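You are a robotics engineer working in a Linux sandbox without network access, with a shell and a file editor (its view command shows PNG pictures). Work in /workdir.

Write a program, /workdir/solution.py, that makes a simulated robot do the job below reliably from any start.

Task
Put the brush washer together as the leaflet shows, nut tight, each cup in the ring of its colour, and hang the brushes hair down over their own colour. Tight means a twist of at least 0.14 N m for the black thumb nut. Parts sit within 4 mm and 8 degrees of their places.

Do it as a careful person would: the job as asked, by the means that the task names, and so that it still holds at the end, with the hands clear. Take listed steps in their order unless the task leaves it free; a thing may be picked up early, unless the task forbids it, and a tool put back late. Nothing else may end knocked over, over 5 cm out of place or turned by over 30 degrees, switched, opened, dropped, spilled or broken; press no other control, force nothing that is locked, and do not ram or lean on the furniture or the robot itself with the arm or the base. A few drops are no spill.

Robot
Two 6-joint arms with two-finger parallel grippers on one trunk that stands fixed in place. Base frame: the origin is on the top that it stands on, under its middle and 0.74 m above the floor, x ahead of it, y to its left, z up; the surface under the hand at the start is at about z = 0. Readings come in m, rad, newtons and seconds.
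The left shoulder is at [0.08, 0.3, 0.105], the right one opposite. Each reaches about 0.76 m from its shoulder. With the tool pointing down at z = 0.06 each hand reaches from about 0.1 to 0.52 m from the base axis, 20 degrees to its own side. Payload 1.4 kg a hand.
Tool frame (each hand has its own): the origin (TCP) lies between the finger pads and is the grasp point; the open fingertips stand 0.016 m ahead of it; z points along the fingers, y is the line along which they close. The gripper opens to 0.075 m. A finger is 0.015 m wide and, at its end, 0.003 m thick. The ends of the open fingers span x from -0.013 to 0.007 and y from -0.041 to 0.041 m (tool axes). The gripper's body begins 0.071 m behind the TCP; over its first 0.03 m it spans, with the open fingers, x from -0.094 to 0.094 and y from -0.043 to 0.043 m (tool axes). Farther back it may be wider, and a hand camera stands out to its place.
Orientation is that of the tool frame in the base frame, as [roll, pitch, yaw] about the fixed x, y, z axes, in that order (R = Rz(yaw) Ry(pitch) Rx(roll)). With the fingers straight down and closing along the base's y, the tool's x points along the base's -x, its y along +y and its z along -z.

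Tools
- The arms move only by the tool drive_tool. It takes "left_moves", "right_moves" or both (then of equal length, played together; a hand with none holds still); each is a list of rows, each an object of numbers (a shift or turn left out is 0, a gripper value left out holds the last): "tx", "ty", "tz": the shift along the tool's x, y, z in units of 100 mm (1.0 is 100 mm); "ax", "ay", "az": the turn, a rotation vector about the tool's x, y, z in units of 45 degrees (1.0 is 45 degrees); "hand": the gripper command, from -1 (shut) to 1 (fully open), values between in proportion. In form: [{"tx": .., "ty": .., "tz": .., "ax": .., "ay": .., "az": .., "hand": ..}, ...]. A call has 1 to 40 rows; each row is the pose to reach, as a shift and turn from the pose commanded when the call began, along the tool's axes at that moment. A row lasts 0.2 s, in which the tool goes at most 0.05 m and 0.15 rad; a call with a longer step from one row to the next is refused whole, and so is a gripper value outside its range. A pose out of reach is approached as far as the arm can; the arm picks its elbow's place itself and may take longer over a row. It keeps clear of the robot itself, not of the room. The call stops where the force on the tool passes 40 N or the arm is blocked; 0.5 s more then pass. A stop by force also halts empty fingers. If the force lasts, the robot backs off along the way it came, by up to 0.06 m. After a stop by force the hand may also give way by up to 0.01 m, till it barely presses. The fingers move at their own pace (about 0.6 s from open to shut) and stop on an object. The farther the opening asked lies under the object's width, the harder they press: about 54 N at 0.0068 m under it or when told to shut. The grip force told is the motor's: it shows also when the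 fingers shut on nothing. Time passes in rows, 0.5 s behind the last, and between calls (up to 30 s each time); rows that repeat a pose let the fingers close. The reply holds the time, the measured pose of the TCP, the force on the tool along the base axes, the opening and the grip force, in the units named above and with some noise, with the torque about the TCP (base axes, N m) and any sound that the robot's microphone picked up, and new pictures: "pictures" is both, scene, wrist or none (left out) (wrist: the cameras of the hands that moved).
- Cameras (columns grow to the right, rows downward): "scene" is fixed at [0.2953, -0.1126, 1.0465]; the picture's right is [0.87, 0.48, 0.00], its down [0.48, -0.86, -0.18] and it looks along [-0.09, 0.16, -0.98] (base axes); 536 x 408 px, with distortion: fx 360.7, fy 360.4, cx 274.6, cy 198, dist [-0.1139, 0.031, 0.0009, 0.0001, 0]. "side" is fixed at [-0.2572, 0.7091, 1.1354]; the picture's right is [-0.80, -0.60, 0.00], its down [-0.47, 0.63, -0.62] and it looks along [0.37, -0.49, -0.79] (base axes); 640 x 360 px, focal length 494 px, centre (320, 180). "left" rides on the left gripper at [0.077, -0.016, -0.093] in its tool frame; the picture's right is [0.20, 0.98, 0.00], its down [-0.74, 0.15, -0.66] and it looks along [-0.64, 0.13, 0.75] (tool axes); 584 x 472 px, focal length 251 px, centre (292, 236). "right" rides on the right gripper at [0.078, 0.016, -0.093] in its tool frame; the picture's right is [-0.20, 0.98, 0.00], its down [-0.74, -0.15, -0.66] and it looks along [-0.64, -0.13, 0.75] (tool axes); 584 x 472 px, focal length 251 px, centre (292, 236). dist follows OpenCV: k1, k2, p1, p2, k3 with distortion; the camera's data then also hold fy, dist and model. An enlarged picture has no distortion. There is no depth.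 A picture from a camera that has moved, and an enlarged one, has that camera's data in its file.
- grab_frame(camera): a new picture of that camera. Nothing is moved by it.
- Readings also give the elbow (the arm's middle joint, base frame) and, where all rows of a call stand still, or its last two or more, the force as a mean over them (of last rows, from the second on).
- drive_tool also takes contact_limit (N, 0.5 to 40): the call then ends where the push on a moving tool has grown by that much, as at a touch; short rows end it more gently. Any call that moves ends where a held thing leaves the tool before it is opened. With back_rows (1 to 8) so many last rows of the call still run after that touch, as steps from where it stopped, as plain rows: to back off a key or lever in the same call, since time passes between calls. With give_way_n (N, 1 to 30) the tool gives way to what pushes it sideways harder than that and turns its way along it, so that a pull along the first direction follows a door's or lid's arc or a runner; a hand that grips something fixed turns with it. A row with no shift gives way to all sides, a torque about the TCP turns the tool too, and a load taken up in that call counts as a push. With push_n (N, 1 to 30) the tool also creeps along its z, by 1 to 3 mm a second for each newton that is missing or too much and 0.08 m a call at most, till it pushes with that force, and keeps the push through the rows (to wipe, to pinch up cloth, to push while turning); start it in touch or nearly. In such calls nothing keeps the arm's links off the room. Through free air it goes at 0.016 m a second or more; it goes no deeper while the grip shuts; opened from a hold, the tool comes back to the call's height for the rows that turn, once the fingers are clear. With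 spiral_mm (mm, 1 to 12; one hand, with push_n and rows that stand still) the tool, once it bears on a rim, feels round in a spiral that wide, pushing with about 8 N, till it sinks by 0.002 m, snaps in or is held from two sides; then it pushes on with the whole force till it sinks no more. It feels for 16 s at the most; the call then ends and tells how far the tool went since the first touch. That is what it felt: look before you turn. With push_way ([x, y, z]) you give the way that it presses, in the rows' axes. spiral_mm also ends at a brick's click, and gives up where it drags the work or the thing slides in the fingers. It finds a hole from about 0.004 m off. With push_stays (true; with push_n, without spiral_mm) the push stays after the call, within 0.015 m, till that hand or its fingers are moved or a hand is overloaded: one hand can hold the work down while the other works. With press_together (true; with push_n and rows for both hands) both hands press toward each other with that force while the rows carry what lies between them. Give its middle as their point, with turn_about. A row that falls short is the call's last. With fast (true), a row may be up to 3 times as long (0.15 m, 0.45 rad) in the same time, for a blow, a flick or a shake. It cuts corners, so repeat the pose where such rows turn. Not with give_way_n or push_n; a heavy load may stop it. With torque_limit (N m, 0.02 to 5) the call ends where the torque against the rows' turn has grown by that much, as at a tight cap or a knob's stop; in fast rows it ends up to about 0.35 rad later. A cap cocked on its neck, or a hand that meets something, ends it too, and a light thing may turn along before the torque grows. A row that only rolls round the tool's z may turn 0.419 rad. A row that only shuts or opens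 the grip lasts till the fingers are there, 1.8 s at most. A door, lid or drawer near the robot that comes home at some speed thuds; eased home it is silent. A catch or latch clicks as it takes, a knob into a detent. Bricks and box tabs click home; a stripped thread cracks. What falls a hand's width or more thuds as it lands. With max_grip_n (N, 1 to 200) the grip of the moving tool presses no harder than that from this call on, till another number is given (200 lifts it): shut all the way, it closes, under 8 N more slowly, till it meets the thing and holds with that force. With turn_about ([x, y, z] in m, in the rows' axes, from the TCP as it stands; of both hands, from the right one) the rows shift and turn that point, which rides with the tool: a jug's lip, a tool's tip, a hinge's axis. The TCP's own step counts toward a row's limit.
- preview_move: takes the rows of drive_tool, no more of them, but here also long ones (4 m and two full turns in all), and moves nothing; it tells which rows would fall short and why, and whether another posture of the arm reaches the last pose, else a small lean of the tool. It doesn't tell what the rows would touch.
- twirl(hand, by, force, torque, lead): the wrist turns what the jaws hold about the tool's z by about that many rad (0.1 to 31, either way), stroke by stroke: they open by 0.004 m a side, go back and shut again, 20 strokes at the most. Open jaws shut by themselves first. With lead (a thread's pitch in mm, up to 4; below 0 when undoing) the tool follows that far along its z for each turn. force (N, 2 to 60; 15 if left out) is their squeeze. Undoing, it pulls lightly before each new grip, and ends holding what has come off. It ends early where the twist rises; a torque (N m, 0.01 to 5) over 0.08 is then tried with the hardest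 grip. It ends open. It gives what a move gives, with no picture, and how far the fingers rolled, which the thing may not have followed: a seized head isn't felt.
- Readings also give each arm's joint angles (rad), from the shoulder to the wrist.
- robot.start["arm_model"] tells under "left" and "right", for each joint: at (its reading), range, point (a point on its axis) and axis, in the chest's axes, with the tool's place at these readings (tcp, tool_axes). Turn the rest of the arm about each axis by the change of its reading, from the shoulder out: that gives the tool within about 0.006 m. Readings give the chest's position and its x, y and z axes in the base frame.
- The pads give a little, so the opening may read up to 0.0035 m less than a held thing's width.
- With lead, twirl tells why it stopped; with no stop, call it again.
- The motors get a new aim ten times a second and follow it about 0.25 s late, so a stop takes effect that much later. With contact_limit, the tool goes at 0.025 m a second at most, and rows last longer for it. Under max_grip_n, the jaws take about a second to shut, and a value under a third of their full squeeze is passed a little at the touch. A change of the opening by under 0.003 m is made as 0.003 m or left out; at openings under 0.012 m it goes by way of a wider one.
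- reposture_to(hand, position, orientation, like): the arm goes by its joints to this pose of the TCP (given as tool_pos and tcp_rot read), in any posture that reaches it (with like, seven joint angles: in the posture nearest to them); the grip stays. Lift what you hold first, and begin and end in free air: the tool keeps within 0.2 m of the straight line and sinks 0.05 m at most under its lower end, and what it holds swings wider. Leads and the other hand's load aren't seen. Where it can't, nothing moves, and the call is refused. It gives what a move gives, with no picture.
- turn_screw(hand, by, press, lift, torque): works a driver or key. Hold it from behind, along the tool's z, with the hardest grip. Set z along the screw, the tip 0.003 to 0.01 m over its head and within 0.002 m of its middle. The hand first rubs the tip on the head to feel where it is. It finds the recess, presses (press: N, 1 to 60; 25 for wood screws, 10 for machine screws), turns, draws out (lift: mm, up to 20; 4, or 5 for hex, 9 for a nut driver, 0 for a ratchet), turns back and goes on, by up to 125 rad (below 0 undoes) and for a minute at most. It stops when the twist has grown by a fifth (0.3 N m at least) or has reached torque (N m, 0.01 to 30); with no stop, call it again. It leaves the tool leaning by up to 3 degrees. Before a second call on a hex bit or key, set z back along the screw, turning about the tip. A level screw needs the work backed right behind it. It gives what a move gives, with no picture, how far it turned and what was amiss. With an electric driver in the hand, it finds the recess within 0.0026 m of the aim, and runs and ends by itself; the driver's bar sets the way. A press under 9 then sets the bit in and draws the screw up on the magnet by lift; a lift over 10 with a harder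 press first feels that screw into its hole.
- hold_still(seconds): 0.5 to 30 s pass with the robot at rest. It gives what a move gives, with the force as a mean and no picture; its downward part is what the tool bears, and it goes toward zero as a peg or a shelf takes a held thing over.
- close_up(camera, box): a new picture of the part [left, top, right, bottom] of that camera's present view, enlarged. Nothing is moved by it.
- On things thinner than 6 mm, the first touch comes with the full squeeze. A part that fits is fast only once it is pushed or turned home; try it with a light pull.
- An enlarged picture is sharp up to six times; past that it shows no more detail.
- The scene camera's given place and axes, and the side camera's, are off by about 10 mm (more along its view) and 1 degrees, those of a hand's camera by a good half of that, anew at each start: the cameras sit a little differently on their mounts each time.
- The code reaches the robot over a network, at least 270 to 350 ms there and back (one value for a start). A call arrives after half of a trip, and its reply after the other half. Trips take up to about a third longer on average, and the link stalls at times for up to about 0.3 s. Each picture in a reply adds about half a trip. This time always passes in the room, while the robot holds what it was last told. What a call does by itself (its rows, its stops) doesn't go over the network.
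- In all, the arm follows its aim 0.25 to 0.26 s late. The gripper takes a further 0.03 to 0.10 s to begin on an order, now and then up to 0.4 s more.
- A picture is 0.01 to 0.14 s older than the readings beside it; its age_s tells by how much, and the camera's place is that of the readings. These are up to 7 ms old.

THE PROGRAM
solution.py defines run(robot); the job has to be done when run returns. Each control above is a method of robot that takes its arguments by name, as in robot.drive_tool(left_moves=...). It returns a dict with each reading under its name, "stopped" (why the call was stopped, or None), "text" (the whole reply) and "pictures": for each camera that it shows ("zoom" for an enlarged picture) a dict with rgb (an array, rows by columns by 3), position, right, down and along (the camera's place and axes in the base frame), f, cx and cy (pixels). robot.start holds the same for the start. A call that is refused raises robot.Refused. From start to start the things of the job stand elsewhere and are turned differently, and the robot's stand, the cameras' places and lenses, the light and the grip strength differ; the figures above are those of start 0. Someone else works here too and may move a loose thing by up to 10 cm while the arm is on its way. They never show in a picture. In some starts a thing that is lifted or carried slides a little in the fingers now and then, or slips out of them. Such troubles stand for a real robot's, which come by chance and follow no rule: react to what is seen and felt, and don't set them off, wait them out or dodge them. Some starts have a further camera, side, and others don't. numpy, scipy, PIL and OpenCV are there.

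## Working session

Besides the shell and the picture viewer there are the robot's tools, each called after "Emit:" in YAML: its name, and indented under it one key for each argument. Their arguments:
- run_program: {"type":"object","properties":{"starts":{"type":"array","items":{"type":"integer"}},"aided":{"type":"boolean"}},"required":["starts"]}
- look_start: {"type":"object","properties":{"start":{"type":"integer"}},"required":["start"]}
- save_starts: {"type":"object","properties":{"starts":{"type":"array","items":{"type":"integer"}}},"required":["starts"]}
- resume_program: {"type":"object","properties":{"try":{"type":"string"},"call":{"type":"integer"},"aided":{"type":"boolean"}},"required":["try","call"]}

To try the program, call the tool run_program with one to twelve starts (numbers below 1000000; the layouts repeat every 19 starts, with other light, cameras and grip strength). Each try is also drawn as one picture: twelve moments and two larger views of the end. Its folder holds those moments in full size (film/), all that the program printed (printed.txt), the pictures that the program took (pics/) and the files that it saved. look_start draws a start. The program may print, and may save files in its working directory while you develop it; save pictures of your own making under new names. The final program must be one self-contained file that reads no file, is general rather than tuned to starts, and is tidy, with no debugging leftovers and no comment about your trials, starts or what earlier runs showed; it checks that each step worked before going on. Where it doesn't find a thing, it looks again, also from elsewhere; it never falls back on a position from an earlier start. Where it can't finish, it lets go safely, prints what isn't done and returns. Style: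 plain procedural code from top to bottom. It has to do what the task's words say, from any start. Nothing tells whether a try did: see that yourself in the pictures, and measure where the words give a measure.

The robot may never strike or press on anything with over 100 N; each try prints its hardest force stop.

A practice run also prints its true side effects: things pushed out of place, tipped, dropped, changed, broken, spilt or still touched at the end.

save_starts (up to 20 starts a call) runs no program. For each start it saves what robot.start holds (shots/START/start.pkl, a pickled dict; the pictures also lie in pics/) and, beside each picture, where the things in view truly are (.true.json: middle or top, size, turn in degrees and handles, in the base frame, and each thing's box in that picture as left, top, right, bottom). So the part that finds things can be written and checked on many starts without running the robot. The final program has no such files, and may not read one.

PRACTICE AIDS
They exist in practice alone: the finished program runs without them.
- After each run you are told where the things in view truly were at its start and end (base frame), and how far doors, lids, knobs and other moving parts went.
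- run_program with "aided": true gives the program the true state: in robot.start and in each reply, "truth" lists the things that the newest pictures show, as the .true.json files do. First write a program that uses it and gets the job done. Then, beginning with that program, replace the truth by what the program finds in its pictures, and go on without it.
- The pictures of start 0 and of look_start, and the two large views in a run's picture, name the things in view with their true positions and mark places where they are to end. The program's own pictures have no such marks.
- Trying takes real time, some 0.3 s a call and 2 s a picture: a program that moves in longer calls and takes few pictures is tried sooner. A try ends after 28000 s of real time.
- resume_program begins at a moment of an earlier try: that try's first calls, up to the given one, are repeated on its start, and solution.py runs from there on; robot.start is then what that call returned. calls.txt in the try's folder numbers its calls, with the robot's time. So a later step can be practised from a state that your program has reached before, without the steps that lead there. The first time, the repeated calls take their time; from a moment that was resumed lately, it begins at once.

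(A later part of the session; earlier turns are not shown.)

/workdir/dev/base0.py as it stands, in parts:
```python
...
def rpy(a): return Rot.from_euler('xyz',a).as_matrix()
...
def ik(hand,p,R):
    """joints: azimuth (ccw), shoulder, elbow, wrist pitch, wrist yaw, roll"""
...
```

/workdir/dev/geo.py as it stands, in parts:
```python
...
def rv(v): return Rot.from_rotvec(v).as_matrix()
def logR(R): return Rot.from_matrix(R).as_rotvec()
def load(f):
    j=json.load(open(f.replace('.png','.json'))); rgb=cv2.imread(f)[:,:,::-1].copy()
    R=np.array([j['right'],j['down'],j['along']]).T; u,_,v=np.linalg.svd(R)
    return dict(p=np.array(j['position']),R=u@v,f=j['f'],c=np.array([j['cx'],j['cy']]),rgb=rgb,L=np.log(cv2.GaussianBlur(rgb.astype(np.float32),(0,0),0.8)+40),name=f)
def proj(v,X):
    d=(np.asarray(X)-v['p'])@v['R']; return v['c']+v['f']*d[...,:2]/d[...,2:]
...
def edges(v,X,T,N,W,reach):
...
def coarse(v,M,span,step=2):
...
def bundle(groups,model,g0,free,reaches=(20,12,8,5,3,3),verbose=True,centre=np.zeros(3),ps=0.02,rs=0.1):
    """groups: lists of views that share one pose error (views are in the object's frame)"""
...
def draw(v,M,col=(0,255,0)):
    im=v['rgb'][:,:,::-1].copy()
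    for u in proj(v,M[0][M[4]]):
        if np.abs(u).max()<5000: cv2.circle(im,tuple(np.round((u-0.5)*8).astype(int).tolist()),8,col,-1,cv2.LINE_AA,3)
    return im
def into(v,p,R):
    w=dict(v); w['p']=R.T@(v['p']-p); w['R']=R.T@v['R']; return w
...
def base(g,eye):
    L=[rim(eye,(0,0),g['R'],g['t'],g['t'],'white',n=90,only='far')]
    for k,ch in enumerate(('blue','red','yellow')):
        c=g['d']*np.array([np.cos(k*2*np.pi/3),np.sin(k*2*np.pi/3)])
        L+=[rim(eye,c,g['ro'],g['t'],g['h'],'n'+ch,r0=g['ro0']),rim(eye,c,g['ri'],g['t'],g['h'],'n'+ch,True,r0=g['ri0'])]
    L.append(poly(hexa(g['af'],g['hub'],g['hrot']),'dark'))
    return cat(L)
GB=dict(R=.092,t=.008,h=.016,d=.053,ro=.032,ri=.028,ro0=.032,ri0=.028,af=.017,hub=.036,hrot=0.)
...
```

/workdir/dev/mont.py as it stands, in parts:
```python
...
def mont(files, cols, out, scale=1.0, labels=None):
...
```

```bash
cd /workdir && cat dev/base0.py dev/geo.py dev/e4.py dev/dog.py
```

```text
import numpy as np, pickle, time
from scipy.spatial.transform import Rotation as Rot
np.set_printoptions(precision=4,suppress=True,linewidth=200)
def rv(v): return Rot.from_rotvec(v).as_matrix()
def logR(R): return Rot.from_matrix(R).as_rotvec()
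def rpy(a): return Rot.from_euler('xyz',a).as_matrix()
def tool(yaw=0,tilt=0,side=0):
    return rv([0,0,np.radians(yaw)])@np.diag([-1.,1,-1])@rv([0,-np.radians(tilt),0])@rv([np.radians(side),0,0])
LO=np.array([-2.5,-1.536,0.035,-1.536,-1.536,-2.059]); HI=np.array([2.5,2.059,3.054,1.536,1.536,2.059])
def ik(hand,p,R):
    """joints: azimuth (ccw), shoulder, elbow, wrist pitch, wrist yaw, roll"""
    W=np.asarray(p)-0.1663*R[:,2]-0.044*R[:,0]-[0.06,0.3 if hand=='left' else -0.3,0.105]
    az=np.arctan2(W[1],W[0]); Q=rv([0,0,-az])@R; z=Q[:,2]
    yw=np.arcsin(np.clip(z[1],-1,1)); pit=np.arctan2(-z[2],z[0])
    if pit<-np.pi/2: pit+=2*np.pi
    x0=np.array([-np.sin(pit),0,-np.cos(pit)]); y0=np.cross(z,x0)
    roll=np.arctan2(Q[:,0]@y0,Q[:,0]@x0)
    r=np.hypot(W[0],W[1])-0.02-0.074*np.cos(pit); h=W[2]+0.074*np.sin(pit)
    a,b=0.264,np.hypot(0.245,0.06); d=np.hypot(r,h)
    if d>a+b-1e-4 or d<0.03: return None
    sh=np.arctan2(r,h)-np.arccos((a*a+d*d-b*b)/(2*a*d))
    fore=np.arctan2(-(h-a*np.cos(sh)),r-a*np.sin(sh))+np.arctan2(0.06,0.245)
    return np.array([az,sh,fore-sh+np.pi/2,pit-fore,yw,roll])
def margin(hand,p,R):
    q=ik(hand,p,R)
    return -9 if q is None else min((q-LO).min(),(HI-q).min())
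S={}
LOG=[]
def note(r):
    S['r']=r; return r
def pose(hand):
    r=S['r']; return np.array(r[hand+'_tool_pos']),rpy(r[hand+'_tcp_rot'])
def init(robot):
    S['robot']=robot; note(robot.start)
    for h in ('left','right'): S[h]=pose(h)
def rows_to(hand,p,R,n,grip=None):
    p0,R0=S[hand]; t=R0.T@(np.asarray(p)-p0); a=logR(R0.T@R); out=[]
    for k in range(1,n+1):
        s=k/n; row=dict(zip(('tx','ty','tz','ax','ay','az'),map(float,np.r_[t*s/0.1,a*s/(np.pi/4)])))
        if grip is not None: row['hand']=float(grip/0.0375-1)
        out.append(row)
    return out
def go(hand,p,R,grip=None,step=0.035,turn=0.12,hold=0,**kw):
    p0,R0=S[hand]
    n=int(max(1,np.ceil(np.linalg.norm(p-p0)/step),np.ceil(np.linalg.norm(logR(R0.T@R))/turn)))
    rows=rows_to(hand,p,R,n,grip); rows+=[rows[-1]]*hold
    r=note(S['robot'].drive_tool(**{hand+'_moves':rows},**kw))
    S[hand]=(np.array(p,float),R)
    pm,Rm=pose(hand)
    print(f"{r['clock']:.1f} {hand} cmd",np.array(p),'err mm',(1000*(pm-p)).round(1),'deg',np.degrees(logR(Rm@R.T)).round(1),'F',r[hand+'_ft_force'],'w',r[hand+'_width'],'mg %.2f'%margin(hand,p,R),r['stopped'])
    return r
def keep(r,tag):
    LOG.append((tag,{k:v for k,v in r.items() if k!='pictures'},{c:{k:v for k,v in p.items() if k!='rgb'} for c,p in r.get('pictures',{}).items()}))
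    return r
def snap(cam,tag=''):
    return keep(S['robot'].grab_frame(camera=cam),tag)['pictures'][cam]
def proj(pic,X):
    d=np.asarray(X)-pic['position']; z=d@pic['along']
    return np.stack([pic['cx']+pic['f']*(d@pic['right'])/z,pic['cy']+pic['f']*(d@pic['down'])/z],-1)
def zoom(cam,pic,X,k,tag=''):
    h,w=pic['rgb'].shape[:2]; u,v=proj(pic,X); hw,hh=w/k/2,h/k/2
    u=np.clip(u,hw,w-hw); v=np.clip(v,hh,h-hh)
    return keep(S['robot'].close_up(camera=cam,box=[float(u-hw),float(v-hh),float(u+hw),float(v+hh)]),tag)['pictures']['zoom']
def truth(name):
    return [t for t in S['truth'] if name in t['name']]
def fk(hand,q):
    az,sh,el,wp,yw,ro=q; fore=el+sh-np.pi/2; pit=fore+wp
    Z=rv([0,0,az]); Y=lambda a: rv([0,a,0])
    W=np.array([0.02,0,0])+Y(sh)@[0,0,0.264]+Y(fore)@[0.245,0,0.06]+Y(pit)@[0.074,0,0]
    R=Z@Y(pit)@rv([0,0,yw])@np.array([[0,0,1.],[0,1,0],[-1,0,0]])@rv([0,0,ro])
    return Z@W+[0.06,0.3 if hand=='left' else -0.3,0.105]+0.1663*R[:,2]+0.044*R[:,0],R
def joints(hand,r=None):
    a=np.array((r or S['r'])[hand+'_joint angles'])[[0,1,3,4,5,6]]; s=-1 if hand=='left' else 1
    return np.array([s*a[0],a[1],a[2],a[3],-s*(a[4]-np.pi/2),s*a[5]])
def row_of(hand,p,R,grip=None):
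    p0,R0=S[hand]
    row=dict(zip(('tx','ty','tz','ax','ay','az'),map(float,np.r_[R0.T@(p-p0)/0.1,logR(R0.T@R)/(np.pi/4)])))
    if grip is not None: row['hand']=float(grip/0.0375-1)
    return row
def play(hand,Q,grip=None,**kw):
    P=[fk(hand,q) for q in Q]
    r=note(S['robot'].drive_tool(**{hand+'_moves':[row_of(hand,*x,grip) for x in P]},**kw))
    S[hand]=P[-1]
    LOG.append(('play',hand,np.array(Q),{k:v for k,v in r.items() if k not in('pictures',)}))
    return r
def jgo(hand,p,R,grip=None,**kw):
    q0=ik(hand,*S[hand]); q1=ik(hand,np.array(p),R)
    if q1 is None or margin(hand,np.array(p),R)<0: print('UNREACHABLE',hand,p,q1); return
    for n in range(1,41):
        Q=[q0+(q1-q0)*k/n for k in range(n+1)]; P=[fk(hand,q) for q in Q]
        if all(np.linalg.norm(a[0]-b[0])<0.04 and np.linalg.norm(logR(a[1].T@b[1]))<0.13 for a,b in zip(P,P[1:])): break
    r=play(hand,Q[1:],grip,**kw)
    pm,Rm=pose(hand)
    print(f"{r['clock']:.1f} {hand} cmd",np.array(p),'err mm',(1000*(pm-p)).round(1),'q err mrad',(1000*(joints(hand)-q1)).round(0),'dq',np.sign(q1-q0),r['stopped'])
    return r
def sync(hand,p,R):
    r=note(S['robot'].reposture_to(hand=hand,position=list(map(float,p)),orientation=list(map(float,Rot.from_matrix(R).as_euler('xyz')))))
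    S[hand]=(np.array(p,float),R); print('sync',hand,r['clock'],1000*(pose(hand)[0]-p),r['stopped'])
import numpy as np, cv2, json, glob
from scipy.spatial.transform import Rotation as Rot
from scipy.optimize import least_squares
np.set_printoptions(precision=4,suppress=True,linewidth=200)
def rv(v): return Rot.from_rotvec(v).as_matrix()
def logR(R): return Rot.from_matrix(R).as_rotvec()
def load(f):
    j=json.load(open(f.replace('.png','.json'))); rgb=cv2.imread(f)[:,:,::-1].copy()
    R=np.array([j['right'],j['down'],j['along']]).T; u,_,v=np.linalg.svd(R)
    return dict(p=np.array(j['position']),R=u@v,f=j['f'],c=np.array([j['cx'],j['cy']]),rgb=rgb,L=np.log(cv2.GaussianBlur(rgb.astype(np.float32),(0,0),0.8)+40),name=f)
def proj(v,X):
    d=(np.asarray(X)-v['p'])@v['R']; return v['c']+v['f']*d[...,:2]/d[...,2:]
def ray(v,u):
    d=np.r_[(np.asarray(u,float)-v['c'])/v['f'],1]; return v['R']@d
def onz(v,u,z):
    d=ray(v,u); return v['p']+d*(z-v['p'][2])/d[2]
CH=dict(red=[1,-1,0],yellow=[0,1,-1],blue=[-1,0,1],light=[.33,.33,.33],dark=[-.33,-.33,-.33],white=[1,0,0],warm=[1,0,-1],any=[0,0,0],nred=[0,-1,0],nyellow=[0,0,-1],nblue=[-1,0,0])
def edges(v,X,T,N,W,reach):
    u=proj(v,X); t=proj(v,X+1e-4*T)-u; t/=np.linalg.norm(t,axis=1)[:,None]+1e-12
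    n=np.c_[t[:,1],-t[:,0]]; n*=np.sign(np.sum(n*(proj(v,X+1e-4*N)-u),1))[:,None]
    s=np.arange(-reach-2,reach+2.01,0.5)
    G=u[:,None]+s[None,:,None]*n[:,None]-0.5
    P=sum(cv2.remap(v['L'],(G+k*t[:,None]).astype(np.float32),None,cv2.INTER_LINEAR,borderMode=cv2.BORDER_REPLICATE) for k in (-2,-1,0,1,2))/5
    D=P[:,:-4]-P[:,4:]; s=s[2:-2]
    r=np.einsum('nsc,nc->ns',D,W); a=~W.any(1); r[a]=np.linalg.norm(D[a],axis=2)/1.73
    k=np.argmax(r[:,1:-1],1)+1; i=np.arange(len(k)); y0,y1,y2=r[i,k-1],r[i,k],r[i,k+1]
    off=s[k]+0.25*(y0-y2)/np.minimum(y0-2*y1+y2,-1e-6)
    h,w=v['L'].shape[:2]
    ok=(y1>=y0)&(y1>=y2)&(y1>0.03)&(u[:,0]>4)&(u[:,1]>4)&(u[:,0]<w-4)&(u[:,1]<h-4)
    return u+off[:,None]*n,n,ok
def rim(eye,c,r,z0,z1,ch,inner=False,n=60,only=None,r0=None):
    a=np.arange(n)*2*np.pi/n; N=np.c_[np.cos(a),np.sin(a),0*a]; T=np.c_[-N[:,1],N[:,0],0*a]
    X=np.array([c[0],c[1],z1])+r*N; near=np.sum((eye-X)*N,1)>0
    low=near!=inner; X[low,2]=z0
    if r0 is not None: X[low]+=(r0-r)*N[low]
    m=np.ones(n,bool) if only is None else (near if only=='near' else ~near)
    return X,T,(-N if inner else N),np.tile(CH[ch],(n,1)).astype(float),m
def poly(P,ch,n=6,flip=False):
    P=np.asarray(P,float); Q=np.roll(P,-1,0); s=(np.arange(n)+1)/(n+1)
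    X=(P[:,None]+s[None,:,None]*(Q-P)[:,None]).reshape(-1,3); T=np.repeat((Q-P)/np.linalg.norm(Q-P,axis=1)[:,None],n,0)
    N=np.cross(T,[0,0,-1. if flip else 1.])
    return X,T,N,np.tile(CH[ch],(len(X),1)).astype(float),np.ones(len(X),bool)
def cat(L): return [np.concatenate(x) for x in zip(*L)]
def moved(v,x,c):
    R=rv(x[3:]); w=dict(v); w['R']=R@v['R']; w['p']=c+R@(v['p']-c)+x[:3]; return w
def coarse(v,M,span,step=2):
    X,T,N,W,m=M; X,T,N,W=X[m],T[m],N[m],W[m]
    u=proj(v,X); t=proj(v,X+1e-4*T)-u; t/=np.linalg.norm(t,axis=1)[:,None]+1e-12
    n=np.c_[t[:,1],-t[:,0]]; n*=np.sign(np.sum(n*(proj(v,X+1e-4*N)-u),1))[:,None]
    B=cv2.GaussianBlur(v['L'],(0,0),step*1.5); gy,gx=np.gradient(B,axis=(0,1)); h,w=B.shape[:2]
    g=np.arange(-span,span+1,step); O=np.stack(np.meshgrid(g,g),-1).reshape(-1,2); sc=np.zeros(len(O))
    for k in range(len(u)):
        q=np.round(u[k]+O).astype(int); ok=(q[:,0]>=0)&(q[:,0]<w)&(q[:,1]>=0)&(q[:,1]<h); q=q[ok]
        sc[ok]+=np.tanh(-(gx[q[:,1],q[:,0]]*n[k,0]+gy[q[:,1],q[:,0]]*n[k,1])@W[k]*step*10)
    o=O[sc.argmax()]; c=u.mean(0); a,b=ray(v,c+o),ray(v,c); a/=np.linalg.norm(a); b/=np.linalg.norm(b)
    w=dict(v); w['R']=rv(np.cross(a,b))@v['R']; return w
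def bundle(groups,model,g0,free,reaches=(20,12,8,5,3,3),verbose=True,centre=np.zeros(3),ps=0.02,rs=0.1):
    """groups: lists of views that share one pose error (views are in the object's frame)"""
    g=dict(g0); x=np.zeros((len(groups),6))
    for reach in reaches:
        obs=[]
        for i,G in enumerate(groups):
            for v in G:
                w=moved(v,x[i],centre); M=model(g,w['p']); m,n,ok=edges(w,*M[:4],reach); obs.append((i,v,w['p'],m,n,ok&M[4]))
        def res(z):
            gg=dict(g); gg.update(zip(free,z[:len(free)])); xx=z[len(free):].reshape(-1,6)
            return np.concatenate([np.sum((proj(moved(v,xx[i],centre),model(gg,eye)[0])-m)*n,1)[ok] for i,v,eye,m,n,ok in obs]+[(xx/[ps,ps,ps,rs,rs,rs]).ravel()*0.3,(z[:len(free)]-[g0[k] for k in free])/0.01*.3])
        s=least_squares(res,np.r_[[g[k] for k in free],x.ravel()],loss='cauchy',f_scale=max(0.6,reach/5),x_scale=1e-3,max_nfev=15)
        g.update(zip(free,s.x[:len(free)])); x=s.x[len(free):].reshape(-1,6)
    if verbose: print({k:round(1000*float(g[k]),2) for k in free},'med px',np.median(np.abs(s.fun)).round(2))
    return g,[[moved(v,x[i],centre) for v in G] for i,G in enumerate(groups)]
def draw(v,M,col=(0,255,0)):
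    im=v['rgb'][:,:,::-1].copy()
    for u in proj(v,M[0][M[4]]):
        if np.abs(u).max()<5000: cv2.circle(im,tuple(np.round((u-0.5)*8).astype(int).tolist()),8,col,-1,cv2.LINE_AA,3)
    return im
def into(v,p,R):
    w=dict(v); w['p']=R.T@(v['p']-p); w['R']=R.T@v['R']; return w
def hexa(af,z,rot=0):
    a=np.arange(6)*np.pi/3+rot; return np.c_[af/3**.5*np.cos(a),af/3**.5*np.sin(a),0*a+z]
def base(g,eye):
    L=[rim(eye,(0,0),g['R'],g['t'],g['t'],'white',n=90,only='far')]
    for k,ch in enumerate(('blue','red','yellow')):
        c=g['d']*np.array([np.cos(k*2*np.pi/3),np.sin(k*2*np.pi/3)])
        L+=[rim(eye,c,g['ro'],g['t'],g['h'],'n'+ch,r0=g['ro0']),rim(eye,c,g['ri'],g['t'],g['h'],'n'+ch,True,r0=g['ri0'])]
    L.append(poly(hexa(g['af'],g['hub'],g['hrot']),'dark'))
    return cat(L)
GB=dict(R=.092,t=.008,h=.016,d=.053,ro=.032,ri=.028,ro0=.032,ri0=.028,af=.017,hub=.036,hrot=0.)
def flank(eye,prof,ch,n=5):
    """side outlines of a body of revolution about z; prof: [(z,r),...]"""
    prof=np.array(prof,float); out=[]
    a0=np.arctan2(eye[1],eye[0]); D=np.hypot(eye[0],eye[1])
    for (z0,r0),(z1,r1) in zip(prof,prof[1:]):
        s=(np.arange(n)+.5)/n; z=z0+s*(z1-z0); r=r0+s*(r1-r0); k=(r1-r0)/(z1-z0)
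        c=(r+k*(eye[2]-z))/D
        for sg in (-1,1):
            a=a0+sg*np.arccos(np.clip(c,-1,1)); E=np.c_[np.cos(a),np.sin(a),0*a]
            out.append((E*r[:,None]+np.outer(z,[0,0,1]),k*E+[0,0,1],E-[0,0,k],np.tile(CH[ch],(n,1)).astype(float),np.abs(c)<0.95))
    return cat(out)
def seg(a,b,N,ch,n=6,ok=True):
    a,b=np.array(a,float),np.array(b,float); s=(np.arange(n)+1)/(n+1)
    return a+s[:,None]*(b-a),np.tile(b-a,(n,1))/np.linalg.norm(b-a),np.tile(np.array(N,float),(n,1)),np.tile(CH[ch],(n,1)).astype(float),np.full(n,ok)
def tf(M,R,p): return [M[0]@R.T+p,M[1]@R.T,M[2]@R.T,M[3],M[4]]
def hanger(g,eye):
    L=[poly(hexa(g['af'],g['hub'],g['hrot']),'dark'),rim(eye,(0,0),g['rh'],g['hub'],g['hub'],'any',only='far')]
    for k in range(3):
        R=rv([0,0,k*2*np.pi/3]); e=R.T@eye; t=g['t']; M=[]
        for s in (-1,1):
            M.append(rim(e,(g['d'],s*g['s']),g['r'],t,t,'dark',n=20))
            M.append(seg([g['d']-.007,s*g['wy'],t],[g['d']+.007,s*g['wy'],t],[0,s,0],'white',ok=s*e[1]<g['wy']))
            M.append(seg([g['d']+s*g['wx'],-.018,t],[g['d']+s*g['wx'],.018,t],[s,0,0],'white',10,ok=s*(e[0]-g['d'])<g['wx']))
            M.append(seg([.02,s*g['aw'],g['at']],[.038,s*g['aw'],g['at']],[0,s,0],'white',ok=s*e[1]<g['aw']))
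        L.append(tf(cat(M),R,0))
    return cat(L)
GH=dict(af=.0134,hub=.02,hrot=0.,rh=.016,t=.009,d=.052,s=.014,r=.0065,wy=.026,wx=.012,aw=.008,at=.008)
def brush(g,eye):
    h=[(g['fe'],g['r1']),(g['z0']-.002,g['r1'])]; h2=[(g['z1']+.002,g['r1']),(.10,g['r2']),(.125,g['r3']),(.145,g['r4']),(.165,g['r5'])]
    L=[flank(eye,h,g['ch']),flank(eye,h2,g['ch']),flank(eye,[(g['z0']+.001,g['rr']),(g['z1']-.001,g['rr'])],'dark',3),
       flank(eye,[(0.001,g['h0']),(.008,g['h1']),(.015,g['h2']),(g['he'],g['h3'])],'warm'),flank(eye,[(g['he']+.001,g['f0']),(g['fe']-.005,g['f1'])],'any')]
    a0=np.arctan2(eye[1],eye[0])
    for z,r,ch,sg in ((g['fe'],g['r1'],g['ch'],-1),(g['he'],g['h3'],'warm',1),(g['z0'],g['r1'] if eye[2]<g['z0'] else g['rr']-.0005,'dark',-1),(g['z1'],g['r1'] if eye[2]>g['z1'] else g['rr']-.0005,'dark',1)):
        a=a0+np.linspace(-.7,.7,5); E=np.c_[np.cos(a),np.sin(a),0*a]
        L.append((E*r+[0,0,z],np.c_[-E[:,1],E[:,0],0*a],np.tile([0,0,sg*1.],(5,1)),np.tile(CH[ch],(5,1)).astype(float),np.ones(5,bool)))
    t=np.array([-np.sin(a0),np.cos(a0),0])
    L.append(seg(-.0005*t+[0,0,g['L']],.0005*t+[0,0,g['L']],[0,0,1],g['ch'],6))
    return cat(L)
GBR=dict(fe=.048,r1=.0055,z0=.068,z1=.074,r2=.0055,r3=.005,r4=.004,r5=.003,rr=.0095,h0=.0005,h1=.003,h2=.0045,he=.023,h3=.004,f0=.004,f1=.005,L=.17)
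def cup(g,eye):
    return cat([rim(eye,(0,0),g['ri'],g['h'],g['h'],'n'+g['ch'],True),rim(eye,(0,0),g['ro'],g['z0'],g['h']-.0005,g['ch'],r0=g['r0']),flank(eye,[(.002,g['r0']),(.043,g['ro'])],g['ch'],10),rim(eye,(0,0),g['rf'],g['zf'],g['zf'],'any',only='far')])
GC=dict(ri=.025,ro=.027,h=.045,z0=0.,r0=.027,rf=.025,zf=.003)
def grid(g,eye):
    return cat([rim(eye,(0,0),g['R'],0,g['t'],'dark'),flank(eye,[(g['k0']+.001,g['rk']),(g['h']-.001,g['rk'])],'dark'),rim(eye,(0,0),g['rk']-.0003,g['h'],g['h'],'dark',n=24,only='far'),flank(eye,[(.025,g['rs']),(.038,g['rs'])],'dark'),rim(eye,(0,0),g['rk']-.0003,g['k0'],g['k0'],'dark',n=24,only='near')])
GG=dict(R=.022,t=.005,k0=.042,rk=.006,h=.054,rs=.003)
def post(g,eye):
    L=[]
    for af,z0,z1 in ((.016,g['c0'],g['sh']),(g['af2'],g['sh']+.002,g['c1'])):
        P=hexa(af,0)
        for k in range(6):
            n0=(P[k]+P[k-1]);n1=P[k]+P[(k+1)%6]; a=n0@(eye-P[k])>0; b=n1@(eye-P[k])>0
            L.append(seg(P[k]+[0,0,z0],P[k]+[0,0,z1],P[k]*100 if a!=b else n1*100-n0*100,'any' if a and b else 'warm',12,ok=a or b))
    for af,z,sg in ((.016,g['c0'],-1),(.016,g['sh'],1),(g['af2'],g['c1'],1),(g['af0'],0,-1),(g['af3'],g['top'],1)):
        P=hexa(af,z)
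        for k in range(6):
            n=P[k]+P[k-1]; n[2]=0; n/=np.linalg.norm(n); d=eye-P[k]
            L.append(seg(P[k],P[k-1],[0,0,sg],'any',4,ok=n@d/np.linalg.norm(d)>.3))
    L.append(flank(eye,[(g['top']+.002,g['rs']),(.124,g['rs'])],'any'))
    a0=np.arctan2(eye[1],eye[0]);t=np.array([-np.sin(a0),np.cos(a0),0])
    L.append(seg(-.001*t+[0,0,g['L']],.001*t+[0,0,g['L']],[0,0,1],'any',4))
    return cat(L)
GP=dict(c0=.002,sh=.092,af2=.013,c1=.11,af0=.013,af3=.01,top=.113,rs=.003,L=.126)
def safe(hand,p,R):
    P=p+np.array([[0,0,.016],[-.094,.07,-.07],[-.094,-.07,-.07],[0,.07,-.07],[0,-.07,-.07],[.095,0,-.09],[-.044,0,-.17],[-.11,0,-.2]])@R.T
    sy=.3 if hand=='left' else -.3
    return P[:,2].min()>.09 and (P[:,0]-.4*P[:,2]).max()<.47 and np.hypot(P[:,0],P[:,1]).min()>.13 and np.hypot(P[:,0]-.06,P[:,1]-sy).min()>.17 and margin(hand,p,R)>.1
def run(robot):
    init(robot); A=np.array
    B=A([t for t in robot.start['truth'] if 'base' in t['name']][0]['centre']); LOG.append(('truth',robot.start['truth']))
    home={'left':([.36,.3,.2],tool(0,20)),'right':([.36,-.3,.2],tool(0,20))}
    for h in home: sync(h,*home[h])
    rng=np.random.default_rng(1)
    for h in ('left','right'):
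        for g in (0.0,0.03,0.075):
            jgo(h,*home[h],g); note(robot.hold_still(seconds=.5)); pic=snap(h,'finger')
            if g==0.03: keep(robot.close_up(camera=h,box=[250,160,396,278] if h=='left' else [188,160,334,278]),'fingerzoom')
        n=0
        for _ in range(3000):
            if n>=(10 if h=='left' else 5): break
            R=tool(rng.uniform(-180,180),rng.uniform(-70,50),rng.uniform(-25,25))
            cam=A([.077,0,-.093]); d=A([-.40,0,.92])
            p=B-R@(cam+d*rng.uniform(.2,.32))
            if not safe(h,p,R): continue
            q0,q1=ik(h,*S[h]),ik(h,p,R)
            if not all(safe(h,*fk(h,q0+(q1-q0)*s)) for s in np.linspace(0,1,12)[2:]): continue
            r=jgo(h,p,R); n+=1
            if 'out of reach' in r['text']: print('CUT'); S[h]=pose(h)
            note(robot.hold_still(seconds=.5)); snap(h,'base')
        sync(h,*home[h])
    pickle.dump(LOG,open('log.pkl','wb'))
import signal as _signal, os as _os
def _watchdog(*a):
    print('WATCHDOG', flush=True); _os._exit(3)
_signal.signal(_signal.SIGALRM, _watchdog); _signal.alarm(WATCH)
```

View /workdir/start0/pics/000_scene.png

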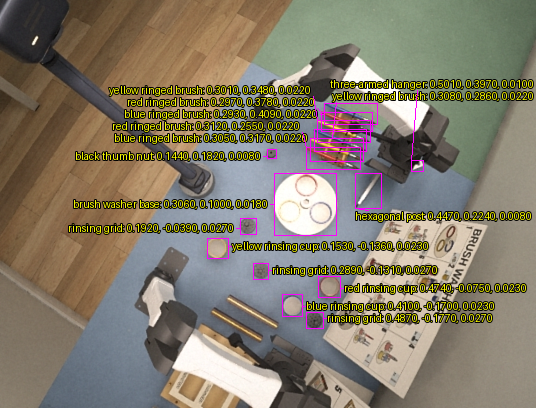

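```bash
cd /workdir && ls runs/008_start1/pics | head -60; cat dev/g2.py; cat dev/mont.py; python3 -c "
import pickle
L=pickle.load(open('runs/008_start1/log.pkl','rb'))
for t in L[0][1]: print(t)
print(L[1][3]['text'])
"
```

```text
000_left.json
000_left.png
000_right.json
000_right.png
000_scene.json
000_scene.png
000_side.json
000_side.png
006_left.json
006_left.png
009_left.json
009_left.png
010_zoom.json
010_zoom.png
014_left.json
014_left.png
018_left.json
018_left.png
022_left.json
022_left.png
026_left.json
026_left.png
029_left.json
029_left.png
033_left.json
033_left.png
037_left.json
037_left.png
040_left.json
040_left.png
044_left.json
044_left.png
048_left.json
048_left.png
052_left.json
052_left.png
057_right.json
057_right.png
060_right.json
060_right.png
061_zoom.json
061_zoom.png
065_right.json
065_right.png
069_right.json
069_right.png
072_right.json
072_right.png
076_right.json
076_right.png
080_right.json
080_right.png
084_right.json
084_right.png
from geo import *; from mont import mont
A='../runs/003_start0/pics/'; B='../runs/005_start0/pics/'
def fixl(v):
    if v['p'][2]>.9: return dict(v,p=v['p']+[.0113,.0034,-.0025],R=rv(np.radians([.8,-.42,1]))@v['R'])
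    return dict(v,p=v['p']+[.0128,.0055,-.005],R=rv(np.radians([2.3,2.1,1.65]))@v['R'])
def do(files,p0,R0,model,g0,free,fix=fixl,span=60,reaches=(12,8,6,4,3,3)):
    G=[[into(fix(load(f+'.png')),np.array(p0),R0) for f in g] for g in files]; H=[]
    for g in G:
        w=coarse(g[0],model(g0,g[0]['p']),span); H.append([dict(v,R=w['R']) for v in g])
    g,H=bundle(H,model,g0,free,reaches=reaches,ps=.003,rs=.02)
    for a,b in zip(G,H): print((b[0]['p']-a[0]['p'])*1000,np.degrees(logR(b[0]['R']@a[0]['R'].T)))
    return [draw(v,model(g,v['p'])) for h in H for v in h]
if __name__=='__main__':
    ims=do([[A+'023_zoom',A+'024_zoom'],[B+'054_zoom'],[B+'058_zoom'],[A+'048_zoom']],[.497,.4,0],rv([0,0,np.radians(-130+90-120)]),hanger,GH,['af','hrot','rh','t','s','r','wy','wx','aw','at'])
    a=np.radians(84); Rp=np.array([[np.sin(a),-np.cos(a),0],[0,0,1],[-np.cos(a),-np.sin(a),0]]).T
    ims+=do([[A+'012_zoom'],[A+'019_zoom',A+'018_zoom'],[B+'061_zoom']],np.array([.447,.224,.008])-.063*Rp[:,2],Rp,post,GP,['c0','sh','af2','c1','af0','af3','top','rs'],span=30)
    mont(ims,3,'../view/a.png')
import sys, numpy as np, cv2
def mont(files, cols, out, scale=1.0, labels=None):
    ims=[cv2.imread(f) if isinstance(f,str) else f for f in files]
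    ims=[cv2.resize(i,None,fx=scale,fy=scale,interpolation=cv2.INTER_AREA if scale<1 else cv2.INTER_CUBIC) for i in ims]
    h=max(i.shape[0] for i in ims); w=max(i.shape[1] for i in ims)
    rows=(len(ims)+cols-1)//cols
    M=np.zeros((rows*h,cols*w,3),np.uint8)
    for k,i in enumerate(ims):
        r,c=divmod(k,cols); M[r*h:r*h+i.shape[0],c*w:c*w+i.shape[1]]=i
        lab=labels[k] if labels else (files[k].split('/')[-1] if isinstance(files[k],str) else str(k))
        cv2.putText(M,str(lab),(c*w+3,r*h+14),0,0.45,(0,0,0),3); cv2.putText(M,str(lab),(c*w+3,r*h+14),0,0.45,(0,255,255),1)
    cv2.imwrite(out,M)
if __name__=='__main__':
    mont(sys.argv[4:],int(sys.argv[2]),sys.argv[1],float(sys.argv[3]))
{'name': 'brush washer base', 'centre': [0.29, 0.099, 0.018], 'size': [0.184, 0.184, 0.036], 'yaw': -94.0, 'tilt': 0, 'foot_top_z': [0.0, 0.036]}
{'name': 'blue rinsing cup', 'centre': [0.316, -0.062, 0.023], 'size': [0.054, 0.054, 0.045], 'yaw': -96.0, 'tilt': 0, 'foot_top_z': [0.0, 0.045]}
{'name': 'rinsing grid', 'centre': [0.104, -0.088, 0.027], 'size': [0.044, 0.044, 0.054], 'yaw': -24.0, 'tilt': 0, 'foot_top_z': [0.0, 0.054]}
{'name': 'blue ringed brush', 'centre': [0.309, 0.304, 0.022], 'size': [0.019, 0.019, 0.17], 'yaw': -99.0, 'tilt': 90, 'foot_top_z': [0.012, 0.031]}
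{'name': 'blue ringed brush', 'centre': [0.323, 0.396, 0.022], 'size': [0.019, 0.019, 0.17], 'yaw': -99.0, 'tilt': 90, 'foot_top_z': [0.012, 0.031]}
{'name': 'red rinsing cup', 'centre': [0.393, -0.068, 0.023], 'size': [0.054, 0.054, 0.045], 'yaw': -90.0, 'tilt': 0, 'foot_top_z': [0.0, 0.045]}
{'name': 'rinsing grid', 'centre': [0.232, -0.087, 0.027], 'size': [0.044, 0.044, 0.054], 'yaw': 57.0, 'tilt': 0, 'foot_top_z': [0.0, 0.054]}
{'name': 'red ringed brush', 'centre': [0.299, 0.243, 0.022], 'size': [0.019, 0.019, 0.17], 'yaw': -99.0, 'tilt': 90, 'foot_top_z': [0.012, 0.031]}
{'name': 'red ringed brush', 'centre': [0.318, 0.366, 0.022], 'size': [0.019, 0.019, 0.17], 'yaw': -99.0, 'tilt': 90, 'foot_top_z': [0.012, 0.031]}
{'name': 'yellow rinsing cup', 'centre': [0.102, 0.072, 0.023], 'size': [0.054, 0.054, 0.045], 'yaw': -96.0, 'tilt': 0, 'foot_top_z': [0.0, 0.045]}
{'name': 'rinsing grid', 'centre': [0.4, -0.187, 0.027], 'size': [0.044, 0.044, 0.054], 'yaw': -147.0, 'tilt': 0, 'foot_top_z': [0.0, 0.054]}
{'name': 'yellow ringed brush', 'centre': [0.304, 0.274, 0.022], 'size': [0.019, 0.019, 0.17], 'yaw': -99.0, 'tilt': 90, 'foot_top_z': [0.012, 0.031]}
{'name': 'yellow ringed brush', 'centre': [0.313, 0.335, 0.022], 'size': [0.019, 0.019, 0.17], 'yaw': -99.0, 'tilt': 90, 'foot_top_z': [0.012, 0.031]}
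{'name': 'hexagonal post', 'centre': [0.427, 0.115, 0.008], 'size': [0.016, 0.018, 0.126], 'yaw': 91.0, 'tilt': 90, 'foot_top_z': [0.0, 0.016]}
{'name': 'three-armed hanger', 'centre': [0.503, 0.334, 0.01], 'size': [0.135, 0.117, 0.02], 'yaw': 95.0, 'tilt': 0, 'foot_top_z': [0.0, 0.02], 'handles': [[0.508, 0.334, 0.014]]}
{'name': 'black thumb nut', 'centre': [0.444, 0.009, 0.008], 'size': [0.028, 0.028, 0.016], 'yaw': -129.0, 'tilt': 0, 'foot_top_z': [0.0, 0.016]}
clock: 4.1
left_tool_pos: [0.3597, 0.2987, 0.2022]
left_tcp_rot: [-3.136, 0.353, -3.142]
left_ft_force: [0.1, -0.6, 0.7]
left_mean force: [0.43, -0.16, 0.61]
left_moment: [-0.02, 0.01, 0.0]
left_width: 0.0
left_finger_force: 35.6
left_joint angles: [0.002, -0.012, 0.0, 1.525, 1.276, 1.566, 0.002]
left_elbow: [0.0771, 0.3001, 0.3692]
right_tool_pos: [0.3592, -0.2984, 0.2032]
right_tcp_rot: [3.138, 0.349, 3.142]
right_ft_force: [-0.7, 0.0, 0.7]
right_mean force: [-0.29, 0.05, 0.79]
right_moment: [0.02, -0.02, -0.01]
right_width: 0.075
right_finger_force: 0.0
right_joint angles: [0.003, -0.01, 0.0, 1.518, 1.283, 1.569, 0.003]
right_elbow: [0.0769, -0.2999, 0.3691]
left joints allow a turn about the tool's z of: [2.094, -2.094]
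chest position: [0.0, -0.0001, 0.1051]
chest axes: [[1.0, 0.0, 0.0], [0.0, 1.0, 0.0], [0.0, 0.0, 1.0]]
```

```bash
cd /workdir/dev && cat g1.py; cat > g4.py <<'EOF'
from geo import *; from mont import mont
import pickle, base0
GB.update(R=.0916,t=.012,h=.0185,d=.052,ro=.032,ri=.028,ro0=.032,ri0=.028,af=.0164,hub=.036)
out={}; ims=[]
for s in (1,2,3,5,7,12):
    d=f'../runs/008_start{s}/'; L=pickle.load(open(d+'log.pkl','rb')); T=[t for t in L[0][1] if 'base' in t['name']][0]
    c=np.array(T['centre'])*[1,1,0]; R0=rv([0,0,np.radians(T['yaw']+90)])
    E=[e for e in L if e[0] in('finger','fingerzoom','base')]
    F=sorted(f for f in glob.glob(d+'pics/*.png') if '/000_' not in f)
    assert len(E)==len(F)
    for e,f in zip(E,F):
        if e[0]!='base': continue
        h='left' if 'left' in f else 'right'
        v=into(load(f),c,R0); w=coarse(v,base(GB,v['p']),50)
        g,H=bundle([[w]],base,GB,[],reaches=(12,8,5,3,3),verbose=False); w=H[0][0]
        M=base(GB,w['p']); m,n,ok=edges(w,*M[:4],3); ok&=M[4]; res=np.sum((proj(w,M[0])-m)*n,1)
        good=(ok&(np.abs(res)<.8)).sum()/M[4].sum()
        dp=R0@(w['p']-v['p']); dr=R0@logR(w['R']@v['R'].T)
        q=base0.ik(h,np.array(e[1][h+'_tool_pos']),base0.rpy(e[1][h+'_tcp_rot']))
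        print(s,h,'%.2f'%good,(dp*1000).round(1),np.degrees(dr).round(2),q.round(2))
        out.setdefault(s,[]).append(dict(h=h,good=good,q=q,pr=c+R0@v['p'],Rr=R0@v['R'],pt=c+R0@w['p'],Rt=R0@w['R'],f=f,X=M[0][ok&(np.abs(res)<.8)],m=m[ok&(np.abs(res)<.8)],n=n[ok&(np.abs(res)<.8)],c=c,R0=R0,foc=v['f'],cc=v['c']))
        if s==1: ims.append(draw(w,M))
pickle.dump(out,open('cal008.pkl','wb')); mont(ims,4,'../view/a.png',.7)
EOF
timeout 500 python3 g4.py
```

```text
from geo import *; from mont import mont
P='../runs/003_start0/pics/'
p0=np.array([.306,.1,0]); R0=rv([0,0,np.radians(-3)])
G=[['003_left','004_zoom','005_zoom'],['008_left','009_zoom'],['035_left'],['047_zoom']]
G=[[into(load(P+f+'.png'),p0,R0) for f in g] for g in G]
G0=[g[0] for g in G]
H=[]
for g in G:
    w=coarse(g[0],base(GB,g[0]['p']),60); H.append([dict(v,R=w['R']) for v in g])
g,H1=bundle([h[:1] for h in H],base,GB,['d','ro','ri','ro0','ri0'],reaches=(8,6,4,3))
H=[[dict(v,R=b[0]['R'],p=b[0]['p']) for v in a] for a,b in zip(H,H1)]
g,H=bundle(H,base,g,['d','ro','ri','ro0','ri0','t','h','af','hrot'],reaches=(12,8,6,4,3,3))
for a,b in zip(G0,H): print((b[0]['p']-a['p'])*1000,np.degrees(logR(b[0]['R']@a['R'].T)))
mont([draw(v,base(g,v['p'])) for h in H for v in h][1:],3,'../view/a.png')Traceback (most recent call last):
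  File "/workdir/dev/g4.py", line 19, in <module>
    q=base0.ik(h,np.array(e[1][h+'_tool_pos']),base0.rpy(e[1][h+'_tcp_rot']))
                          ~~~~^^^^^^^^^^^^^^^
KeyError: 'left_tool_pos'
```

```bash
cd /workdir/dev && python3 -c "
import pickle,numpy as np,json,base0
np.set_printoptions(precision=5,suppress=True)
L=pickle.load(open('../runs/008_start1/log.pkl','rb'))
print(L[2])
for s in range(0,19,3):
  S=pickle.load(open(f'../shots/{s}/start.pkl','rb'))
  for h in ('left','right'):
    p=np.array(S[h+'_tool_pos']);R=base0.rpy(S[h+'_tcp_rot']);c=S['pictures'][h]
    print(s,h,R.T@(c['position']-p),R.T@c['right'],R.T@c['along'],c['f'],c['cx'],c['cy'],c['rgb'].shape)
"
```

```text
('finger', {'stopped': None, 'text': 'taken', 'taken': '', 'truth': [{'name': 'brush washer base', 'centre': [0.29, 0.099, 0.018], 'size': [0.184, 0.184, 0.036], 'yaw': -94.0, 'tilt': 0, 'foot_top_z': [0.0, 0.036]}, {'name': 'blue rinsing cup', 'centre': [0.316, -0.062, 0.023], 'size': [0.054, 0.054, 0.045], 'yaw': -96.0, 'tilt': 0, 'foot_top_z': [0.0, 0.045]}, {'name': 'rinsing grid', 'centre': [0.104, -0.088, 0.027], 'size': [0.044, 0.044, 0.054], 'yaw': -24.0, 'tilt': 0, 'foot_top_z': [0.0, 0.054]}, {'name': 'blue ringed brush', 'centre': [0.309, 0.304, 0.022], 'size': [0.019, 0.019, 0.17], 'yaw': -99.0, 'tilt': 90, 'foot_top_z': [0.012, 0.031]}, {'name': 'blue ringed brush', 'centre': [0.323, 0.396, 0.022], 'size': [0.019, 0.019, 0.17], 'yaw': -99.0, 'tilt': 90, 'foot_top_z': [0.012, 0.031]}, {'name': 'red rinsing cup', 'centre': [0.393, -0.068, 0.023], 'size': [0.054, 0.054, 0.045], 'yaw': -90.0, 'tilt': 0, 'foot_top_z': [0.0, 0.045]}, {'name': 'rinsing grid', 'centre': [0.232, -0.087, 0.027], 'size': [0.044, 0.044, 0.054], 'yaw': 57.0, 'tilt': 0, 'foot_top_z': [0.0, 0.054]},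 {'name': 'red ringed brush', 'centre': [0.299, 0.243, 0.022], 'size': [0.019, 0.019, 0.17], 'yaw': -99.0, 'tilt': 90, 'foot_top_z': [0.012, 0.031]}, {'name': 'red ringed brush', 'centre': [0.318, 0.366, 0.022], 'size': [0.019, 0.019, 0.17], 'yaw': -99.0, 'tilt': 90, 'foot_top_z': [0.012, 0.031]}, {'name': 'yellow rinsing cup', 'centre': [0.102, 0.072, 0.023], 'size': [0.054, 0.054, 0.045], 'yaw': -96.0, 'tilt': 0, 'foot_top_z': [0.0, 0.045]}, {'name': 'rinsing grid', 'centre': [0.4, -0.187, 0.027], 'size': [0.044, 0.044, 0.054], 'yaw': -147.0, 'tilt': 0, 'foot_top_z': [0.0, 0.054]}, {'name': 'yellow ringed brush', 'centre': [0.304, 0.274, 0.022], 'size': [0.019, 0.019, 0.17], 'yaw': -99.0, 'tilt': 90, 'foot_top_z': [0.012, 0.031]}, {'name': 'yellow ringed brush', 'centre': [0.313, 0.335, 0.022], 'size': [0.019, 0.019, 0.17], 'yaw': -99.0, 'tilt': 90, 'foot_top_z': [0.012, 0.031]}, {'name': 'hexagonal post', 'centre': [0.427, 0.115, 0.008], 'size': [0.016, 0.018, 0.126], 'yaw': 91.0, 'tilt': 90, 'foot_top_z': [0.0, 0.016]}, {'name': 'three-armed hanger', 'centre': [0.503, 0.334, 0.01], 'size': [0.135, 0.117, 0.02], 'yaw': 95.0, 'tilt': 0, 'foot_top_z': [0.0, 0.02], 'handles': [[0.508, 0.334, 0.014]]}, {'name': 'black thumb nut', 'centre': [0.444, 0.009, 0.008], 'size': [0.028, 0.028, 0.016], 'yaw': -129.0, 'tilt': 0, 'foot_top_z': [0.0, 0.016]}]}, {'left': {'position': array([0.2542, 0.283 , 0.2632]), 'right': array([-0.1886,  0.9793, -0.0746]), 'down': array([0.4677, 0.1564, 0.87  ]), 'along': array([ 0.8636,  0.1291, -0.4874]), 'f': 250.8, 'cx': 292.0, 'cy': 236.0, 'age_s': 0.092}})
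0 left [ 0.07726 -0.0164  -0.09344] [0.2018  0.97944 0.00004] [-0.64269  0.13241  0.75468] 250.8 292.0 236.0 (472, 584, 3)
0 right [ 0.07751  0.01666 -0.09247] [-0.2041   0.9789  -0.00034] [-0.6435  -0.13389  0.75364] 250.8 292.0 236.0 (472, 584, 3)
3 left [ 0.07762 -0.01636 -0.09358] [ 0.20282  0.97922 -0.002  ] [-0.64197  0.1345   0.75482] 250.8 292.0 236.0 (472, 584, 3)
3 right [ 0.07732  0.01696 -0.09252] [-0.20279  0.97925 -0.00005] [-0.64085 -0.13268  0.75612] 250.8 292.0 236.0 (472, 584, 3)
6 left [ 0.07724 -0.01576 -0.09326] [ 0.20125  0.97954 -0.00072] [-0.64427  0.13295  0.75314] 250.8 292.0 236.0 (472, 584, 3)
6 right [ 0.07785  0.01555 -0.09265] [-0.20316  0.97914  0.00126] [-0.64356 -0.1346   0.7535 ] 250.8 292.0 236.0 (472, 584, 3)
9 left [ 0.07743 -0.01638 -0.09327] [0.20252 0.97931 0.00167] [-0.64365  0.13181  0.75388] 250.8 292.0 236.0 (472, 584, 3)
9 right [ 0.07804  0.01654 -0.0929 ] [-0.2034   0.97904  0.00016] [-0.64358 -0.13382  0.75356] 250.8 292.0 236.0 (472, 584, 3)
12 left [ 0.07771 -0.01577 -0.09343] [0.2041  0.9789  0.00158] [-0.64296  0.1329   0.75424] 250.8 292.0 236.0 (472, 584, 3)
12 right [ 0.07724  0.0152  -0.09264] [-0.20111  0.97963  0.00144] [-0.64324 -0.13303  0.75411] 250.8 292.0 236.0 (472, 584, 3)
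15 left [ 0.07786 -0.01617 -0.09344] [0.20197 0.97933 0.00087] [-0.64372  0.13203  0.75379] 250.8 292.0 236.0 (472, 584, 3)
15 right [ 0.07677  0.01626 -0.09247] [-0.20282  0.97925 -0.00069] [-0.64261 -0.13264  0.75466] 250.8 292.0 236.0 (472, 584, 3)
18 left [ 0.07764 -0.01619 -0.09332] [0.20266 0.97925 0.00048] [-0.64452  0.13296  0.75299] 250.8 292.0 236.0 (472, 584, 3)
18 right [ 0.07752  0.01653 -0.09244] [-0.20409  0.97894  0.00072] [-0.64401 -0.13478  0.75306] 250.8 292.0 236.0 (472, 584, 3)
```

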